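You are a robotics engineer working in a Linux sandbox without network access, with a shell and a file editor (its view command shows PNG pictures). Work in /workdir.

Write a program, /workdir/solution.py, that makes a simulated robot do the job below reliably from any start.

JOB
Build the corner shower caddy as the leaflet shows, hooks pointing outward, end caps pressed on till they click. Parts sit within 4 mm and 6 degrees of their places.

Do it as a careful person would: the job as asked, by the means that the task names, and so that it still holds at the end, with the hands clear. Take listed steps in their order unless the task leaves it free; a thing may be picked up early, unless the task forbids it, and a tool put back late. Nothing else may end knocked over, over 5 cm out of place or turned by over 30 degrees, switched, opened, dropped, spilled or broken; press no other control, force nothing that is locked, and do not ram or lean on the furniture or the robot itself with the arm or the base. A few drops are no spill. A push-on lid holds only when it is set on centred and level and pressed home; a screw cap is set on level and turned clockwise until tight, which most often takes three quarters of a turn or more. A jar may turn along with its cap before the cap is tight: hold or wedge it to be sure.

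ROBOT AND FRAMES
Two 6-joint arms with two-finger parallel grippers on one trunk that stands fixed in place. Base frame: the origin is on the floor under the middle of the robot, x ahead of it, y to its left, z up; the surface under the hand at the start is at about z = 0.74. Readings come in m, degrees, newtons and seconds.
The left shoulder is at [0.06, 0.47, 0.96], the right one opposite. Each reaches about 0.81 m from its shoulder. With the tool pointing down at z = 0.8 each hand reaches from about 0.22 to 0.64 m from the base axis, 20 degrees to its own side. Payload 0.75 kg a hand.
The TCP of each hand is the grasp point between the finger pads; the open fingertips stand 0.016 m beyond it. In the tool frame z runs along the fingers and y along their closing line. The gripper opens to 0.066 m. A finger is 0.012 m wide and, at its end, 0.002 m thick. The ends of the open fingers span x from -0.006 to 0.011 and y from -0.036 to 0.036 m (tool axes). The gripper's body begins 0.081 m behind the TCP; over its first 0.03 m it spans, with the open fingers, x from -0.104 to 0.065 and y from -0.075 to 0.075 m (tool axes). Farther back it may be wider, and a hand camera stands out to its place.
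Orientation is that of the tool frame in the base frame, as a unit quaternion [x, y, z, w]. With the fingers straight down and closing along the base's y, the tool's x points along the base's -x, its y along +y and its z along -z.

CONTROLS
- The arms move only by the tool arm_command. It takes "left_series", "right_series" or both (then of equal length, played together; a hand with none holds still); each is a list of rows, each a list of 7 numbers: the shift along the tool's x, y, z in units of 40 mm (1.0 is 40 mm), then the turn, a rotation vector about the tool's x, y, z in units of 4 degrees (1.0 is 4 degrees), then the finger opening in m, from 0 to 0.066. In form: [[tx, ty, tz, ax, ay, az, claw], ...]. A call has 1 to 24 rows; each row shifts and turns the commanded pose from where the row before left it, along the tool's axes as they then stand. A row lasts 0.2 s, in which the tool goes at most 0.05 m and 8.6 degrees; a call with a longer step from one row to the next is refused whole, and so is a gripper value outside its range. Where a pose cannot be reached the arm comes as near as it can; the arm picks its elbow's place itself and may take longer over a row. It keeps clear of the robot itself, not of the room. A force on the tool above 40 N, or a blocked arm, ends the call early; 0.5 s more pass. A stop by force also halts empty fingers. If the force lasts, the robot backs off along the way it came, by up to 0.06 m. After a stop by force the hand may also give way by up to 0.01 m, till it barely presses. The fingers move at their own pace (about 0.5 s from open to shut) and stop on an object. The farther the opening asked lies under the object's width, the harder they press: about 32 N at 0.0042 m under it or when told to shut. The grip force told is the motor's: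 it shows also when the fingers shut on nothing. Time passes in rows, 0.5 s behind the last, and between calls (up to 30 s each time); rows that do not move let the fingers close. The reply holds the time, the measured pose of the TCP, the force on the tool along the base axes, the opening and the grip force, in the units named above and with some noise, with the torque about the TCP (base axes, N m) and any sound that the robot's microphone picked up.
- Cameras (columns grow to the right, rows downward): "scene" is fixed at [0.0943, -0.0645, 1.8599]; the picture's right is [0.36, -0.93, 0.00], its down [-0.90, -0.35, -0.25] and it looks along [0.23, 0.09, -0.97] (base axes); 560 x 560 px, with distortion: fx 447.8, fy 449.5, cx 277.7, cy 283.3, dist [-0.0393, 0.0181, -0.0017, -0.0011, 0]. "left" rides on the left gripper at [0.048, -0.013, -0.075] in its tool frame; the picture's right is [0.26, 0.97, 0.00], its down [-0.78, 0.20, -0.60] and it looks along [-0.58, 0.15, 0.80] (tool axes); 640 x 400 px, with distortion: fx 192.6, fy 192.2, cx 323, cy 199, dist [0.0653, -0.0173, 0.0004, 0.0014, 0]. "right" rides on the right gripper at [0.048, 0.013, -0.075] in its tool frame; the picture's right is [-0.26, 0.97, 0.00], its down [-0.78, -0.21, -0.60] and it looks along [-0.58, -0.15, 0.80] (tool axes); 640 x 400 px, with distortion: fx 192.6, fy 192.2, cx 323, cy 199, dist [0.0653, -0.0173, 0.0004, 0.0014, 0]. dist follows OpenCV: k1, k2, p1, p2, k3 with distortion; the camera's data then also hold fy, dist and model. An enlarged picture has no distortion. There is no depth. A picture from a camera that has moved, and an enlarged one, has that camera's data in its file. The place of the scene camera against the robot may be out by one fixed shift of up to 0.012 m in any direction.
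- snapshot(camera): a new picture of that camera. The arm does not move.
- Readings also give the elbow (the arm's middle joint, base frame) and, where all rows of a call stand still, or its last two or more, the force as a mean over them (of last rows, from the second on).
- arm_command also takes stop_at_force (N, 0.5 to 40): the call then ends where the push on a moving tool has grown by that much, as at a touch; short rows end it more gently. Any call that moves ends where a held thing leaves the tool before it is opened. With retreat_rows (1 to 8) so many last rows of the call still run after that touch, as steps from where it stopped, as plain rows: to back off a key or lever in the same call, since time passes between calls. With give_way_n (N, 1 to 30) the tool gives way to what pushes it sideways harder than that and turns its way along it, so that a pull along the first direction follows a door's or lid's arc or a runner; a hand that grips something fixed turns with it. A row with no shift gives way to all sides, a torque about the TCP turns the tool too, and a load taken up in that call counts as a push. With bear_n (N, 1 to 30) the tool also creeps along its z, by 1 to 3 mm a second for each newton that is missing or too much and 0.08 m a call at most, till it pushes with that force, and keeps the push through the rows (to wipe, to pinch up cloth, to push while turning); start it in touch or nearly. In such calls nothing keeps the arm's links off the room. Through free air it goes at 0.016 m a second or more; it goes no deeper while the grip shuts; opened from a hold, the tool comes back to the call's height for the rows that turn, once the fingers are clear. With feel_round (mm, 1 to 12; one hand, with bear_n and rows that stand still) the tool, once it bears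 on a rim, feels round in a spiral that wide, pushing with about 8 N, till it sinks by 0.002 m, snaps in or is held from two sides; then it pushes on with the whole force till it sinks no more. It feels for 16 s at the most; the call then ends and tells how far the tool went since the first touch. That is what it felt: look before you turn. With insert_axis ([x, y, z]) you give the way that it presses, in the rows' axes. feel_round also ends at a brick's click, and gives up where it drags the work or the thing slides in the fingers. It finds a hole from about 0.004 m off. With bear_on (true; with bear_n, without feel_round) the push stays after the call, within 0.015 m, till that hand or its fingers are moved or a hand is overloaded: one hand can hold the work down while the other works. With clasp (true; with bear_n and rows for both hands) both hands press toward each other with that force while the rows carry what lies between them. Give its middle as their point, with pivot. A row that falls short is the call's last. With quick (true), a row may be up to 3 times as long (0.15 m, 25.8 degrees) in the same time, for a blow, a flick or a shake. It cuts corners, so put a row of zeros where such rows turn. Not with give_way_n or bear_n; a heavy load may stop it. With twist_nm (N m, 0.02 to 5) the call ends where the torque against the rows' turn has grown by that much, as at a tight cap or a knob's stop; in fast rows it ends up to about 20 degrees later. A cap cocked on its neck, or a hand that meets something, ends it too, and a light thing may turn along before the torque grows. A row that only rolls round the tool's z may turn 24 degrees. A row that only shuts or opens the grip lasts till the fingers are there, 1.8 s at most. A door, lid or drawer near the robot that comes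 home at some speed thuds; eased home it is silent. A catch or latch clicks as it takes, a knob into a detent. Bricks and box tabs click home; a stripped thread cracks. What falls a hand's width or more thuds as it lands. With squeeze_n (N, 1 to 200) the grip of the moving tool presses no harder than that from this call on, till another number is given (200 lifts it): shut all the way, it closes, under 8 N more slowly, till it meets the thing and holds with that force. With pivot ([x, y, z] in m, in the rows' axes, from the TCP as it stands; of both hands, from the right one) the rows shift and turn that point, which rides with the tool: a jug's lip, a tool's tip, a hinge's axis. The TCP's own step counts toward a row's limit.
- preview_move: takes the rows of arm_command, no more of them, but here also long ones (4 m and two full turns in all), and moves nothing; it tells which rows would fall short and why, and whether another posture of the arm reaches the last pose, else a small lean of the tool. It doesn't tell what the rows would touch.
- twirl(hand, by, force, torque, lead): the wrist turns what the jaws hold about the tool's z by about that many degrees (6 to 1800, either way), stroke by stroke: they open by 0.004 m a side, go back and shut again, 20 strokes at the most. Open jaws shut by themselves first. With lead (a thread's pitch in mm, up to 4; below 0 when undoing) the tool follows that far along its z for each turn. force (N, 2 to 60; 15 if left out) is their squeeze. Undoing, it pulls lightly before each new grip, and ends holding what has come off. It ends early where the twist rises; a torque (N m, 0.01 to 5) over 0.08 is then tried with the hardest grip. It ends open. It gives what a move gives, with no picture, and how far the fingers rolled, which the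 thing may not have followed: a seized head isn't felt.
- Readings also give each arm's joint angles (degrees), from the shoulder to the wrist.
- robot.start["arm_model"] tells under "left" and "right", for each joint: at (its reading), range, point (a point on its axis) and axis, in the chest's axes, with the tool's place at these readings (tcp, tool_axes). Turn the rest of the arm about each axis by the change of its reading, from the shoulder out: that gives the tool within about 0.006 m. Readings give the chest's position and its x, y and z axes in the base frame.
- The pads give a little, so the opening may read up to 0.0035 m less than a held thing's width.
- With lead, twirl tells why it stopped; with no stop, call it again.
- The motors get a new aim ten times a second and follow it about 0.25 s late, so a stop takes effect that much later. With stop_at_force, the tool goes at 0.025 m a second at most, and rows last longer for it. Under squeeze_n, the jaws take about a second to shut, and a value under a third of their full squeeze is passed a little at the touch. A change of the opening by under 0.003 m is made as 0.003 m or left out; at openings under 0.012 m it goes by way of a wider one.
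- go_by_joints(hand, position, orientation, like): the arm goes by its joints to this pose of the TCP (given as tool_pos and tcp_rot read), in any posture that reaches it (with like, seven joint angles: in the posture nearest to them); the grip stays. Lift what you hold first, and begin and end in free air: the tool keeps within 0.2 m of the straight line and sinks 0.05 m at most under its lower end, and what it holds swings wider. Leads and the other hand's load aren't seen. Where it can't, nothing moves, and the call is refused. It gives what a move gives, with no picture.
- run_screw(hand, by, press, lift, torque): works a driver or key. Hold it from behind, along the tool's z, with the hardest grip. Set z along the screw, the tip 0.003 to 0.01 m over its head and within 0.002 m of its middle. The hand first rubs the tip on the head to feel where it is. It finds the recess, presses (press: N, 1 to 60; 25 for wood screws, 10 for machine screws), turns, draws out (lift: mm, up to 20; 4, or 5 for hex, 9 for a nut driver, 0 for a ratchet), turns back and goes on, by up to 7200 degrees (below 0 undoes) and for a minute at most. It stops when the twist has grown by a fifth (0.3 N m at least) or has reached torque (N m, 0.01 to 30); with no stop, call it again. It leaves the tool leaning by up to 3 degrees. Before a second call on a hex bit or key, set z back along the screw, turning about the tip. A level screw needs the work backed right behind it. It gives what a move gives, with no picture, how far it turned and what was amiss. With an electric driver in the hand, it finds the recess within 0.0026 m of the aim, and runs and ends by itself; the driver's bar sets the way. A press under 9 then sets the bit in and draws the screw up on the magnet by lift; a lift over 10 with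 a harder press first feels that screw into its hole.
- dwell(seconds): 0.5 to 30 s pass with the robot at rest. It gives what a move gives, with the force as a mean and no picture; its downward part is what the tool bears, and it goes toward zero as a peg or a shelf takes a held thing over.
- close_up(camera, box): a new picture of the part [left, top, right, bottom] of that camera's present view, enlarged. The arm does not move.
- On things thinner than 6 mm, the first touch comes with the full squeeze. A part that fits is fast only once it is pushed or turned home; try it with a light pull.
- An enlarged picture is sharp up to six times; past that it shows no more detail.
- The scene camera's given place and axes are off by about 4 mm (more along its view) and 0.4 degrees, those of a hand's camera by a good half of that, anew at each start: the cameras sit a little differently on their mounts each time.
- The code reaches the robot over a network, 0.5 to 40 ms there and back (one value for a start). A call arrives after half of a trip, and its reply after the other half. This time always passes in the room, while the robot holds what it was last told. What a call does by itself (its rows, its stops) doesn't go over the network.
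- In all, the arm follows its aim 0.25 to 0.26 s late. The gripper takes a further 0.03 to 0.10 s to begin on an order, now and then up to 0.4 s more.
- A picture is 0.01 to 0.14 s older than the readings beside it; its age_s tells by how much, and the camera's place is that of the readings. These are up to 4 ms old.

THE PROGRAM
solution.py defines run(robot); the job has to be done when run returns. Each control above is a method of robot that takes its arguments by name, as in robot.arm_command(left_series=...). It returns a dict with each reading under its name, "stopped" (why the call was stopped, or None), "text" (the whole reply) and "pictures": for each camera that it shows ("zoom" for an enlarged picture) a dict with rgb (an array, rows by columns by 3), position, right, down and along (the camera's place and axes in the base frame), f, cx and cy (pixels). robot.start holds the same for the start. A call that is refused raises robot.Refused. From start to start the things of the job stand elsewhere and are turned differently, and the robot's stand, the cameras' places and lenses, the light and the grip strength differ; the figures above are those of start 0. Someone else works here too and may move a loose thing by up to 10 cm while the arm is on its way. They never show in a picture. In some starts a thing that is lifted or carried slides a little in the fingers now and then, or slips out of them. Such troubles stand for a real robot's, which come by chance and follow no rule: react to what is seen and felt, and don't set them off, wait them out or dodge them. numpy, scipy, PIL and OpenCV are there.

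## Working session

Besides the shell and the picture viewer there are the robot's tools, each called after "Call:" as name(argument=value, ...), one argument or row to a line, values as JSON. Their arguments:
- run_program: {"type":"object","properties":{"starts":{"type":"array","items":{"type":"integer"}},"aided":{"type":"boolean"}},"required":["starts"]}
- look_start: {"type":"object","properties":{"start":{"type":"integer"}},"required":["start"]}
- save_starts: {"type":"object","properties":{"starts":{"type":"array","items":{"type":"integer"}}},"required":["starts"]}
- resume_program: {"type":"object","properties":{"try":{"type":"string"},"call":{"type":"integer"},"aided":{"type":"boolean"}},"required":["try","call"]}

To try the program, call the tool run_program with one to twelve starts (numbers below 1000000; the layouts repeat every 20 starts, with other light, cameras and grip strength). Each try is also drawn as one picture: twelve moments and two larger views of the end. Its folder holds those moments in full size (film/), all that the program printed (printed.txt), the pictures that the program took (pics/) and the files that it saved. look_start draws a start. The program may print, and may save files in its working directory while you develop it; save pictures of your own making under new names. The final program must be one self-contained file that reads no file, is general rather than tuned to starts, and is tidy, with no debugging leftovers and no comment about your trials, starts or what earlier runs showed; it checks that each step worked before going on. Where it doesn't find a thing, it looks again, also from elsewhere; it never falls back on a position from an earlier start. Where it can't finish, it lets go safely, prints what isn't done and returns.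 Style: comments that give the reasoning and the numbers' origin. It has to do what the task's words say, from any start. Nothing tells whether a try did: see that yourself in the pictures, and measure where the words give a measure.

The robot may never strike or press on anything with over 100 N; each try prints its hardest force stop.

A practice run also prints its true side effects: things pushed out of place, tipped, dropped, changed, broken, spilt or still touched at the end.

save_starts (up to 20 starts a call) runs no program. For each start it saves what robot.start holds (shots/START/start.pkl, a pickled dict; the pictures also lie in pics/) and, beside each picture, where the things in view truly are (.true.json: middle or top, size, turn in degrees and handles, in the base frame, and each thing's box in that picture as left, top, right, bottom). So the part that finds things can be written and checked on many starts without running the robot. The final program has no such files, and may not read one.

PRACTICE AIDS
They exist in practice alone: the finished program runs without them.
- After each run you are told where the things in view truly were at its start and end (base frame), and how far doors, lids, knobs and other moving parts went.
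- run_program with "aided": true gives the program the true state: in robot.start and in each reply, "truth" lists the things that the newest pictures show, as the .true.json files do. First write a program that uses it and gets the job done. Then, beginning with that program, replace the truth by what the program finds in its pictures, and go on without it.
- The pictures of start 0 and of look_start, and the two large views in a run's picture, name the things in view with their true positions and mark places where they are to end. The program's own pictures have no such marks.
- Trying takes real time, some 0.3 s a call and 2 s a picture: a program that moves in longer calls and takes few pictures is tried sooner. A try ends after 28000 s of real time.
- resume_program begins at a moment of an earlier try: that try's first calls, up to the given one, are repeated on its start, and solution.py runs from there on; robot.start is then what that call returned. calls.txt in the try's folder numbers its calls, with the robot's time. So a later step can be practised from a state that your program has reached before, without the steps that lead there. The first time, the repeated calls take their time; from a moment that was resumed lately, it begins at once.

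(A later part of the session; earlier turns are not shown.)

View /workdir/pics/m0.png

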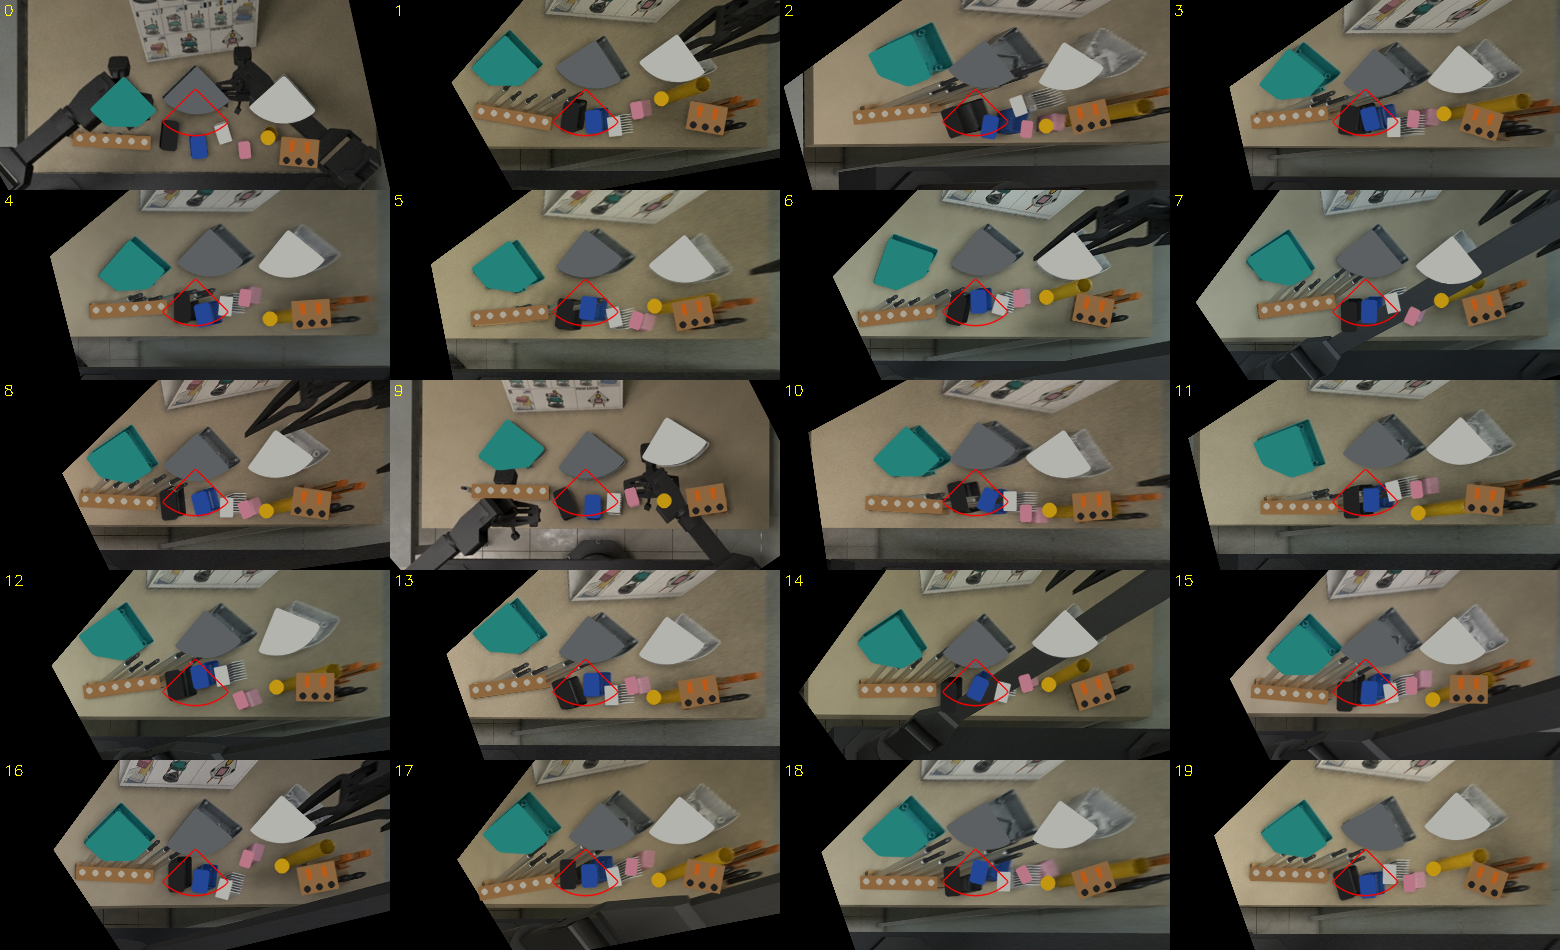

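```bash
cd /workdir
cat > dev/t_arm.py <<'EOF'
import pickle
exec(open('/workdir/dev/s1_geom.py').read())
exec(open('/workdir/dev/kin_tmp.py').read())
np.set_printoptions(precision=2,suppress=True,linewidth=170)
DOWN=turn('y',180)
def tool(p,az,tilt): return pose(p)@turn('z',az)@turn('y',180-tilt)
class A:
    def __init__(s,robot,h):
        s.r=robot;s.h=h;s.S=np.array([.06,.47 if h=='left' else -.47,.96]);s.take(robot.start);s.aim=s.read.copy();s.g=.066;s.log=[]
    def take(s,r):
        s.last=r;s.read=pose(r[s.h+'_tool_pos'],Rotation.from_quat(r[s.h+'_tcp_rot']).as_matrix());s.q=IK(s.S,s.read)
    def J(s,q):
        T=FK(s.S,q);c=[]
        for k in range(6):
            T2=FK(s.S,q+np.eye(6)[k]*1e-3);c.append(np.r_[T2[:3,3]-T[:3,3],T[:3,:3]@to_vector(inv(T)@T2)[3:]]/(1e-3*DEG))
        return np.array(c).T
    def follow(s,qs,tag='',still=1,**kw):
        rows=[]
        for q in qs:
            T=FK(s.S,q);d=to_vector(inv(s.aim)@T);rows.append([*map(float,np.r_[d[:3]/.04,d[3:]/DEG/4]),s.g]);s.aim=T
        rows+=[[0]*6+[s.g]]*still
        for i in range(0,len(rows),24):
            s.take(s.r.arm_command(**{s.h+'_series':rows[i:i+24]},**kw))
            if s.last['stopped']: print('STOP',tag,s.last['stopped'])
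        w=np.r_[s.last[s.h+'_wrist_force'],s.last[s.h+'_wrist_torque']]
        s.log.append(dict(tag=tag,aim=IK(s.S,s.aim),q=s.q,w=w,tau=s.J(s.q).T@w,read=s.read,t=s.last['t'],text=s.last['text']))
    def go(s,q,tag='',n=None,**kw):
        q0=IK(s.S,s.aim);d=to_vector(inv(s.aim)@FK(s.S,q));n=n or int(max(1,length(d[:3])/.02,length(d[3:])/DEG/4,np.abs(q-q0).max()/4))+1
        s.follow([q0+(q-q0)*f for f in np.arange(1,n+1)/n],tag,**kw)
def run(robot):
    a=A(robot,'right');a.g=0
    a.follow([],'start',still=2)
    # sweeps of single joints in small steps
    q=IK(a.S,tool((.42,-.02,.92),50,30));a.go(q,'go')
    for j in range(6):
        for k in list(range(1,11))+list(range(9,-11,-1))+list(range(-9,1)):
            a.go(q+np.eye(6)[j]*k*[.08,.2,.15,.15,.1,.15][j],f'j{j}',n=1)
    # press on the table
    a.go(IK(a.S,tool((.55,-.58,.92),-12,30)),'go')
    q=IK(a.S,tool((.55,-.58,.77),-12,30));a.go(q,'go')
    for z in np.arange(.767,.745,-.003): q=IK(a.S,tool((.55,-.58,z),-12,30));a.go(q,'down')
    K=np.array([43,265,227,10.4,37,10.4])
    for F in(3,6,9,12,15,18,21,24,27,20,10,0,-10,-20,-30):
        a.go(q+a.J(q).T@np.array([0,0,-F,0,0,0])/K/DEG,f'F{F}')
    pickle.dump(a.log,open('log.pkl','wb'))
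EOF
cat > solution.py <<'EOF'
exec(open('/workdir/dev/t_arm.py').read())
EOF
```

```text
(no output)
```

Call:
run_program(
  starts=[5],
)

```text
start 5: the program ran to its end; ended at 260 s after 268 calls; force stops 0; side effects: none; picture: runs/009_start5/film.png
truly, at the start (base frame, m): caddy base middle [0.607, -0.011, 0.753], turned -83.0 degrees; hook shelf middle [0.561, 0.307, 0.75], turned -99.0 degrees; soap shelf middle [0.587, -0.374, 0.75], turned -95.0 degrees; long leg middle [0.364, 0.417, 0.812], turned -85.0 degrees; short leg middle [0.368, 0.367, 0.797], turned -85.0 degrees; long leg middle [0.377, 0.267, 0.812], turned -85.0 degrees; short leg middle [0.372, 0.317, 0.797], turned -85.0 degrees; long leg middle [0.381, 0.217, 0.812], turned -85.0 degrees; short leg middle [0.385, 0.168, 0.797], turned -85.0 degrees; flannel hook middle [0.39, -0.38, 0.777], turned -79.0 degrees; flannel hook middle [0.402, -0.439, 0.777], turned -79.0 degrees; drip pan middle [0.376, 0.081, 0.751], turned -8.0 degrees; soap pan middle [0.397, -0.01, 0.75], turned -7.0 degrees; drain grid middle [0.362, -0.111, 0.752], turned 13.0 degrees; rose soap middle [0.35, -0.195, 0.75], turned -18.0 degrees; brush pot middle [0.405, -0.266, 0.775], turned -87.0 degrees
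truly, at the end (base frame, m): caddy base middle [0.607, -0.011, 0.753], turned -83.0 degrees; hook shelf middle [0.561, 0.307, 0.75], turned -99.0 degrees; soap shelf middle [0.587, -0.374, 0.75], turned -95.0 degrees; long leg middle [0.364, 0.417, 0.812], turned -85.0 degrees; short leg middle [0.368, 0.367, 0.797], turned -85.0 degrees; long leg middle [0.377, 0.267, 0.812], turned -85.0 degrees; short leg middle [0.372, 0.317, 0.797], turned -85.0 degrees; long leg middle [0.381, 0.217, 0.812], turned -85.0 degrees; short leg middle [0.385, 0.168, 0.797], turned -85.0 degrees; flannel hook middle [0.39, -0.38, 0.777], turned -79.0 degrees; flannel hook middle [0.402, -0.439, 0.777], turned -79.0 degrees; drip pan middle [0.376, 0.081, 0.751], turned -8.0 degrees; soap pan middle [0.397, -0.01, 0.75], turned -7.0 degrees; drain grid middle [0.362, -0.111, 0.752], turned 13.0 degrees; rose soap middle [0.35, -0.195, 0.75], turned -18.0 degrees; brush pot middle [0.405, -0.266, 0.775], turned -87.0 degrees
```

```bash
cd /workdir && python3 -c "import matplotlib; print(matplotlib.__version__)"; cat > dev/plot.py <<'EOF'
import numpy as np,cv2
COL=[(200,0,0),(0,140,0),(0,0,220),(200,130,0),(150,0,180),(0,150,160),(0,0,0)]
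def plot(series,title='',W=380,H=260,line=True):
    im=np.full((H,W,3),255,'u1');A=np.concatenate([np.c_[x,y] for x,y in series]);lo,hi=A.min(0),A.max(0);hi=hi+1e-9
    f=lambda P:np.c_[40+(P[:,0]-lo[0])/(hi[0]-lo[0])*(W-50),H-20-(P[:,1]-lo[1])/(hi[1]-lo[1])*(H-40)].astype('i4')
    for ax in(0,1):
        st=10**np.floor(np.log10((hi-lo)[ax]/2));st*=2 if (hi-lo)[ax]/st>8 else 1
        for v in np.arange(np.ceil(lo[ax]/st),hi[ax]/st)*st:
            P=np.array([lo,hi]);P[:,ax]=v;u=f(P);cv2.line(im,tuple(u[0]),tuple(u[1]),(220,220,220));cv2.putText(im,f'{v:.3g}',(int(u[0,0])-10,H-5) if ax==0 else (0,int(u[0,1])+3),0,.35,(0,0,0))
    for k,(x,y) in enumerate(series):
        u=f(np.c_[x,y])
        if line: cv2.polylines(im,[u],False,COL[k%7],1,cv2.LINE_AA)
        for p in u: cv2.circle(im,tuple(p),2,COL[k%7],-1)
    cv2.putText(im,title,(45,13),0,.45,(0,0,0));return im
def sheet(ims,out,cols):
    h=max(i.shape[0] for i in ims);w=max(i.shape[1] for i in ims);W=np.zeros((h*((len(ims)+cols-1)//cols),w*cols,3),'u1')
    for k,i in enumerate(ims): W[h*(k//cols):h*(k//cols)+i.shape[0],w*(k%cols):w*(k%cols)+i.shape[1]]=i
    cv2.imwrite(out,W[...,::-1])
EOF
python3 - <<'EOF'
import pickle,sys;sys.path.insert(0,'dev')
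from plot import *
np.set_printoptions(precision=2,suppress=True,linewidth=190)
L=pickle.load(open('runs/009_start5/log.pkl','rb'))
print(L[0]['text'])
ims=[];im2=[]
for j in range(6):
    l=[x for x in L if x['tag']==f'j{j}'];a=np.array([x['aim'] for x in l]);q=np.array([x['q'] for x in l]);t=np.array([x['tau'] for x in l])
    ims.append(plot([(a[:,j]-a[-1,j],q[:,j]-a[-1,j])],f'j{j} q vs aim'));im2.append(plot([(a[:,j]-q[:,j],t[:,j])],f'j{j} tau vs aim-q'))
    print(j,np.polyfit((a[:,j]-q[:,j])*np.pi/180,t[:,j],1),(q-a).std(0))
sheet(ims+im2,'pics/m0.png',3)
for x in L:
    if x['tag'][0]!='j': print(x['tag'],x['read'][:3,3]*1000,x['q']-x['aim'],x['w'],x['tau'])
EOF
```

```text
t: 1.4
left_tool_pos: [0.3733, 0.1849, 1.0087]
left_tcp_rot: [0.002, 1.0, 0.005, -0.007]
left_wrist_force: [-2.2, 1.5, -1.8]
left_mean force: [-2.61, 1.71, -1.73]
left_wrist_torque: [-0.08, -0.19, 0.0]
left_grip_width: 0.066
left_gripper_force: 0.1
left_joint angles: [42.2, 13.6, 0.0, 81.9, 0.1, 85.5, 42.0]
left_elbow: [0.1549, 0.3841, 1.237]
right_tool_pos: [0.3176, -0.1549, 1.0454]
right_tcp_rot: [-0.001, 1.0, -0.005, -0.003]
right_wrist_force: [4.9, 4.8, 3.0]
right_mean force: [2.32, 2.91, 2.07]
right_wrist_torque: [-0.3, 0.1, 0.03]
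right_grip_width: 0.0
right_gripper_force: 23.0
right_joint angles: [50.8, 9.8, 0.0, 80.3, -0.1, 90.6, 50.6]
right_elbow: [0.129, -0.385, 1.2459]
right joints allow a turn about the tool's z of: [120.0, -220.0]
chest position: [0.0001, 0.0001, 0.9601]
chest axes: [[1.0, 0.0, 0.0], [0.0, 1.0, 0.0], [0.0, 0.0, 1.0]]
0 [-51.7    0.04] [0.2  0.03 0.1  0.16 0.19 0.21]
1 [-111.7    -0.47] [0.04 0.75 0.09 0.23 0.2  0.25]
2 [-333.36    1.28] [0.03 0.05 0.29 0.13 0.26 0.17]
3 [-7.85 -0.02] [0.02 0.03 0.08 0.24 0.1  0.11]
4 [-105.96   -0.21] [0.02 0.03 0.06 0.26 0.28 0.31]
5 [-6.17 -0.01] [0.02 0.02 0.05 0.23 0.12 0.41]
start [ 317.6 -154.9 1045.4] [-0.04 -0.01  0.06 -0.02 -0.22 -0.04] [ 4.9   4.8   3.   -0.3   0.1   0.03] [-0.28 -0.34 -1.96 -0.27 -1.06 -0.03]
go [421.3 -20.6 924. ] [-0.06 -0.19 -0.5  -0.34  0.72  0.56] [-1.1  -1.9   3.4  -0.17  0.24 -0.05] [-0.24 -1.6  -0.43  0.04  0.32  0.08]
go [ 549.7 -576.9  908. ] [-0.08  1.56 -0.45  1.92  0.74 -1.36] [12.5  -2.1  -2.6  -0.01  0.3   0.  ] [ 0.31  0.94 -2.85  0.03 -1.69 -0.03]
go [ 552.1 -577.4  770.7] [-0.02  0.1  -0.5   5.49  0.67 -4.84] [ 1.9  -0.3   4.3   0.03  0.3   0.07] [ 0.13 -2.23 -1.72 -0.05 -0.45 -0.07]
down [ 551.5 -576.9  766.7] [ 0.04  0.18 -0.5   5.25  0.79 -4.56] [0.5  0.1  3.4  0.14 0.25 0.01] [ 0.11 -1.53 -0.89  0.06 -0.12  0.04]
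down [ 551.7 -576.6  764.7] [ 0.09  0.03 -0.36  5.48  0.59 -4.64] [ 2.6  -0.9   3.4   0.06  0.28  0.09] [-0.08 -1.96 -1.8  -0.06 -0.52 -0.07]
down [ 551.4 -576.3  760.8] [ 0.12  0.13 -0.36  5.78  0.6  -5.03] [ 1.1  -0.8   4.2   0.07  0.25  0.12] [-0.16 -2.1  -1.44 -0.09 -0.37 -0.09]
down [ 550.3 -576.1  757.1] [ 0.07  0.12 -0.26  6.7   0.76 -5.97] [-1.8   0.    5.    0.08  0.29  0.06] [-0.13 -1.85 -0.37 -0.04  0.11 -0.04]
down [ 550.9 -576.4  756.8] [ 0.09 -0.23 -0.2   6.22  0.81 -5.5 ] [-3.2   0.2   8.1   0.04  0.34  0.08] [-0.16 -3.08 -0.62 -0.09  0.08 -0.08]
down [ 551.6 -576.5  756.7] [ 0.08 -0.61 -0.14  6.63  0.88 -5.89] [-8.7   1.5  15.6   0.11  0.41  0.07] [-0.12 -5.63 -0.31 -0.05  0.4  -0.04]
down [ 551.9 -576.6  756.4] [ 0.08 -0.99 -0.15  6.39  1.28 -5.65] [-15.8    3.5   21.6    0.08   0.51   0.09] [ 0.13 -7.06  1.14 -0.09  1.17 -0.08]
down [ 553.1 -576.8  756.1] [ 0.07 -1.3  -0.05  7.58  1.04 -6.83] [-17.1    3.7   25.6    0.09   0.55   0.05] [ 0.05 -8.79  0.58 -0.06  0.98 -0.05]
F3 [ 553.6 -576.8  756.3] [ 0.11 -1.61 -0.3   7.14  0.48 -6.12] [-15.4    3.3   23.9   -0.17  -0.03  -0.04] [-0.06 -8.93 -0.3  -0.06  0.2  -0.05]
F6 [ 553.6 -576.8  756.3] [ 0.2  -1.94 -0.49  5.12 -0.07 -4.19] [-11.7    1.9   27.9    0.11   0.34   0.01] [ -0.3  -11.32  -2.61   0.02  -0.44   0.01]
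F9 [ 553.6 -576.8  756.3] [ 0.19 -2.26 -0.77  5.08 -0.35 -4.25] [-8.    0.8  30.5   0.02  0.42  0.08] [ -0.38 -13.36  -4.87  -0.09  -1.3   -0.1 ]
F12 [ 553.6 -576.8  756.4] [ 0.2  -2.59 -1.08  4.65 -0.57 -3.82] [-7.8   0.3  30.9  -0.07  0.19  0.02] [ -0.66 -13.87  -5.36  -0.07  -1.64  -0.07]
F15 [ 553.6 -576.7  756.5] [ 0.15 -2.91 -1.45  5.28 -0.63 -4.55] [-8.3   0.2  30.8  -0.08 -0.32 -0.15] [ -0.94 -14.23  -5.64   0.12  -2.03   0.12]
F18 [ 553.6 -576.7  756.5] [ 0.11 -3.24 -1.58  6.44 -1.22 -5.59] [-6.1  -0.1  34.2  -0.2  -0.31 -0.01] [ -0.71 -16.41  -7.52  -0.03  -2.76  -0.06]
F21 [ 553.6 -576.8  756.5] [ 0.21 -3.56 -1.86  3.99 -1.59 -3.12] [-4.2  -1.8  36.2   0.06 -0.04 -0.05] [ -1.39 -17.55  -8.68   0.08  -3.04   0.08]
F24 [ 553.6 -576.8  756.6] [ 0.2  -3.88 -2.25  3.62 -1.63 -2.87] [ 0.   -1.9  36.9  -0.1  -0.15  0.  ] [ -0.94 -18.89 -10.71  -0.01  -3.91  -0.04]
F27 [ 553.6 -576.8  756.6] [ 0.2  -4.21 -2.45  3.64 -2.1  -2.87] [ 5.7  -3.6  37.5   0.08  0.01 -0.03] [ -1.2  -20.2  -13.13   0.11  -4.8    0.06]
F20 [ 553.6 -576.9  756.6] [ 0.23 -3.45 -1.96  2.83 -1.06 -1.73] [-0.6  -2.   32.5  -0.04  0.04 -0.02] [ -1.07 -16.35  -9.05  -0.    -3.2   -0.01]
F10 [ 553.7 -576.9  756.3] [ 0.13 -2.32 -1.14  5.36  0.14 -4.68] [-6.8  -0.7  31.5   0.14  0.41 -0.02] [ -1.09 -14.16  -5.76   0.05  -1.63   0.05]
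F0 [ 554.2 -577.1  756.2] [ 0.24 -1.19 -0.31  3.53  1.08 -2.63] [-14.     2.7   24.5    0.08   0.48   0.1 ] [-0.06 -9.   -0.54 -0.09  0.46 -0.09]
F-10 [ 559.4 -578.   757.9] [ 0.28  0.12  0.36  6.47  0.66 -5.3 ] [-7.5   2.3   5.3   0.02  0.26  0.06] [ 0.4  -0.87  1.94 -0.07  1.03 -0.07]
F-20 [ 569.2 -581.6  764.8] [ 0.3   1.24  0.36  4.52  0.23 -3.79] [ 1.4  -0.3  -4.7   0.07  0.28  0.07] [ 0.07  2.46  1.1  -0.05  0.59 -0.05]
F-30 [ 578.6 -584.9  776.6] [ 0.2   1.66  0.5  10.29  0.4  -9.5 ] [ 0.5   1.9  -5.9   0.17  0.25 -0.03] [1.01 3.4  2.07 0.1  1.07 0.09]Traceback (most recent call last):
  File "<string>", line 1, in <module>
    import matplotlib; print(matplotlib.__version__)
    ^^^^^^^^^^^^^^^^^
ModuleNotFoundError: No module named 'matplotlib'
```

View /workdir/pics/m0.png

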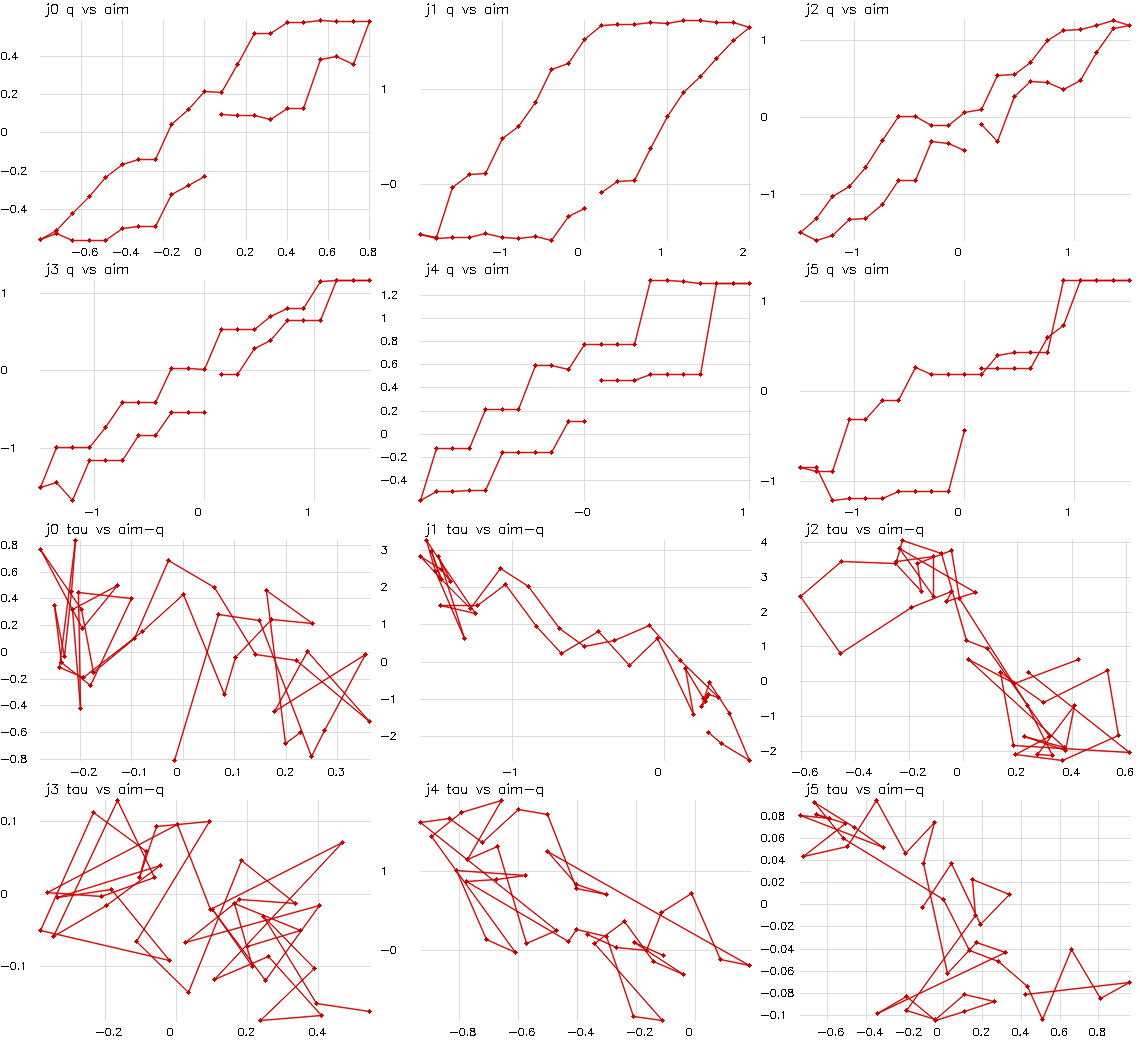

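```bash
cd /workdir && cat > dev/t_arm2.py <<'EOF'
exec(open('/workdir/dev/t_arm.py').read())
def run(robot):
    a=A(robot,'right');a.g=.02;rng=np.random.default_rng(0);out=[]
    def P(dx): return pose(np.array(dx,float)*MM)
    for trial in range(8):
      p=np.array([rng.uniform(.38,.5),rng.uniform(-.12,.06),rng.uniform(.86,.98)]);az=np.arctan2(p[1]+.47,p[0]-.06)/DEG
      tang=np.array([-np.sin(az*DEG),np.cos(az*DEG),0]);rad=np.array([np.cos(az*DEG),np.sin(az*DEG),0])
      T=tool(p,az+rng.uniform(-15,15),35);foot=apply(inv(T),p-[0,0,.08]);goal=apply(T,foot)
      for mode in 'ABCD':
        a.go(IK(a.S,P(np.r_[rng.uniform(-20,0,2),30])@T),'pre')
        off=np.zeros(3);E=[]
        for it in range(5):
            if mode=='A': path=[(0,0,0)] if it else [(0,0,15),(0,0,0)]
            if mode=='B': path=[tang*6+UP*14,tang*8+UP*28,tang*4+UP*20,UP*12,UP*6,UP*0]
            if mode=='C': path=[tang*6+UP*14,-tang*6+UP*28,tang*5+UP*22,-tang*4+UP*17,tang*3+UP*12,-tang*2+UP*8,tang+UP*4,UP*0]
            if mode=='D': path=[UP*14,UP*28,UP*20,UP*12,UP*6,UP*0]
            a.follow([IK(a.S,P(off+d)@T) for d in path],still=0)
            e=(apply(a.read,foot)-goal)/MM;E.append([e@rad,e@tang,e[2]])
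            if it<4: off=off-e*(1 if it==0 else .7)
        for dz in(4,8):
            a.follow([IK(a.S,P(off-UP*dz)@T)],still=0);e=(apply(a.read,foot)-goal)/MM;E.append([e@rad,e@tang,e[2]+dz])
        out.append((mode,E))
    pickle.dump(out,open('out.pkl','wb'))
    for m in 'ABCD':
        E=np.array([e for k,e in out if k==m]);print(m);print(np.sqrt((E**2).mean(0)).T)
EOF
echo "exec(open('/workdir/dev/t_arm2.py').read())" > solution.py
```

```text
(no output)
```

Call:
run_program(
  starts=[5],
)

```text
start 5: the program ran to its end; ended at 350 s after 256 calls; force stops 0; side effects: none; picture: runs/010_start5/film.png
truly, at the start (base frame, m): caddy base middle [0.607, -0.011, 0.753], turned -83.0 degrees; hook shelf middle [0.561, 0.307, 0.75], turned -99.0 degrees; soap shelf middle [0.587, -0.374, 0.75], turned -95.0 degrees; long leg middle [0.364, 0.417, 0.812], turned -85.0 degrees; short leg middle [0.368, 0.367, 0.797], turned -85.0 degrees; long leg middle [0.377, 0.267, 0.812], turned -85.0 degrees; short leg middle [0.372, 0.317, 0.797], turned -85.0 degrees; long leg middle [0.381, 0.217, 0.812], turned -85.0 degrees; short leg middle [0.385, 0.168, 0.797], turned -85.0 degrees; flannel hook middle [0.39, -0.38, 0.777], turned -79.0 degrees; flannel hook middle [0.402, -0.439, 0.777], turned -79.0 degrees; drip pan middle [0.376, 0.081, 0.751], turned -8.0 degrees; soap pan middle [0.397, -0.01, 0.75], turned -7.0 degrees; drain grid middle [0.362, -0.111, 0.752], turned 13.0 degrees; rose soap middle [0.35, -0.195, 0.75], turned -18.0 degrees; brush pot middle [0.405, -0.266, 0.775], turned -87.0 degrees
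truly, at the end (base frame, m): caddy base middle [0.607, -0.011, 0.753], turned -83.0 degrees; hook shelf middle [0.561, 0.307, 0.75], turned -99.0 degrees; soap shelf middle [0.587, -0.374, 0.75], turned -95.0 degrees; long leg middle [0.364, 0.417, 0.812], turned -85.0 degrees; short leg middle [0.368, 0.367, 0.797], turned -85.0 degrees; long leg middle [0.377, 0.267, 0.812], turned -85.0 degrees; short leg middle [0.372, 0.317, 0.797], turned -85.0 degrees; long leg middle [0.381, 0.217, 0.812], turned -85.0 degrees; short leg middle [0.385, 0.168, 0.797], turned -85.0 degrees; flannel hook middle [0.39, -0.38, 0.777], turned -79.0 degrees; flannel hook middle [0.402, -0.439, 0.777], turned -79.0 degrees; drip pan middle [0.376, 0.081, 0.751], turned -8.0 degrees; soap pan middle [0.397, -0.01, 0.75], turned -7.0 degrees; drain grid middle [0.362, -0.111, 0.752], turned 13.0 degrees; rose soap middle [0.35, -0.195, 0.75], turned -18.0 degrees; brush pot middle [0.405, -0.266, 0.775], turned -87.0 degrees
A
[[3.15 1.86 1.94 1.08 0.84 0.84 1.72]
 [1.91 0.6  0.42 0.49 0.4  0.44 0.43]
 [7.06 4.15 4.43 2.77 1.92 3.06 5.58]]
B
[[4.07 0.61 0.38 0.48 0.22 0.39 0.63]
 [0.75 0.47 0.24 0.26 0.32 0.36 0.37]
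 [8.11 3.01 0.83 0.6  0.32 1.03 2.57]]
C
[[4.39 1.03 0.71 0.42 0.57 0.58 0.47]
 [1.14 0.53 0.51 0.53 0.42 0.47 0.53]
 [8.33 3.4  1.81 0.69 1.02 1.7  2.97]]
D
[[4.6  0.62 0.5  0.52 0.35 0.76 0.93]
 [1.15 0.46 0.5  0.46 0.79 0.65 0.71]
 [8.45 3.66 1.25 1.11 0.9  1.77 3.04]]
```

```bash
cd /workdir && python3 - <<'EOF'
import pickle,sys,numpy as np
np.set_printoptions(precision=2,suppress=True,linewidth=190)
O=pickle.load(open('runs/010_start5/out.pkl','rb'))
for m,E in O:
    if m=='B': print(np.array(E)[:,2],np.array(E)[:,0])
L=pickle.load(open('runs/010_start5/log.pkl','rb'))
for x in L[8:16]+L[40:48]+L[72:80]: print(x['tag'],x['q'].round(1),x['q']-x['aim'],x['tau'])
EOF
```

```text
[ 5.69  0.59  0.69  0.09 -0.01 -0.41 -0.11] [ 2.84 -0.69 -0.4   0.3  -0.12 -0.27 -0.2 ]
[ 6.74  0.54 -0.36  0.44  0.14 -0.26 -0.16] [0.47 0.72 0.29 0.17 0.01 0.15 0.48]
[ 7.14  0.44  0.04 -0.86  0.24  0.64  0.04] [ 1.51  0.31  0.23 -0.1   0.11  0.18  0.16]
[ 7.82 -1.88 -1.08 -0.58 -0.58  1.42  2.52] [ 1.9   0.29  0.28 -0.18 -0.26  0.09  0.22]
[ 9.35  0.55 -1.35  0.65  0.15  0.85  0.15] [ 2.94  0.75 -0.53  0.61  0.46  0.75  0.49]
[ 9.11 -0.09  0.31 -0.59  0.41 -0.19  0.41] [ 6.83  0.35 -0.71  1.06  0.06 -0.01  0.21]
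[ 8.71 -6.29 -1.19 -0.89  0.31  1.11  5.51] [ 5.7  -0.86  0.01 -0.31  0.21 -0.38  1.57]
[ 9.46 -5.34 -0.64  0.16 -0.34  1.96  3.96] [ 5.51 -0.63  0.12  0.32 -0.14  0.59  0.3 ]Traceback (most recent call last):
  File "<stdin>", line 6, in <module>
FileNotFoundError: [Errno 2] No such file or directory: 'runs/010_start5/log.pkl'
```

```bash
cd /workdir
python3 mont.py pics/m0.png 3 0.8 shots/3/pics/000_left.png shots/3/pics/000_right.png runs/005_start9/pics/013_right.png runs/005_start9/pics/032_right.png runs/005_start9/pics/051_left.png runs/005_start9/pics/058_zoom.png
```

```text
(no output)
```

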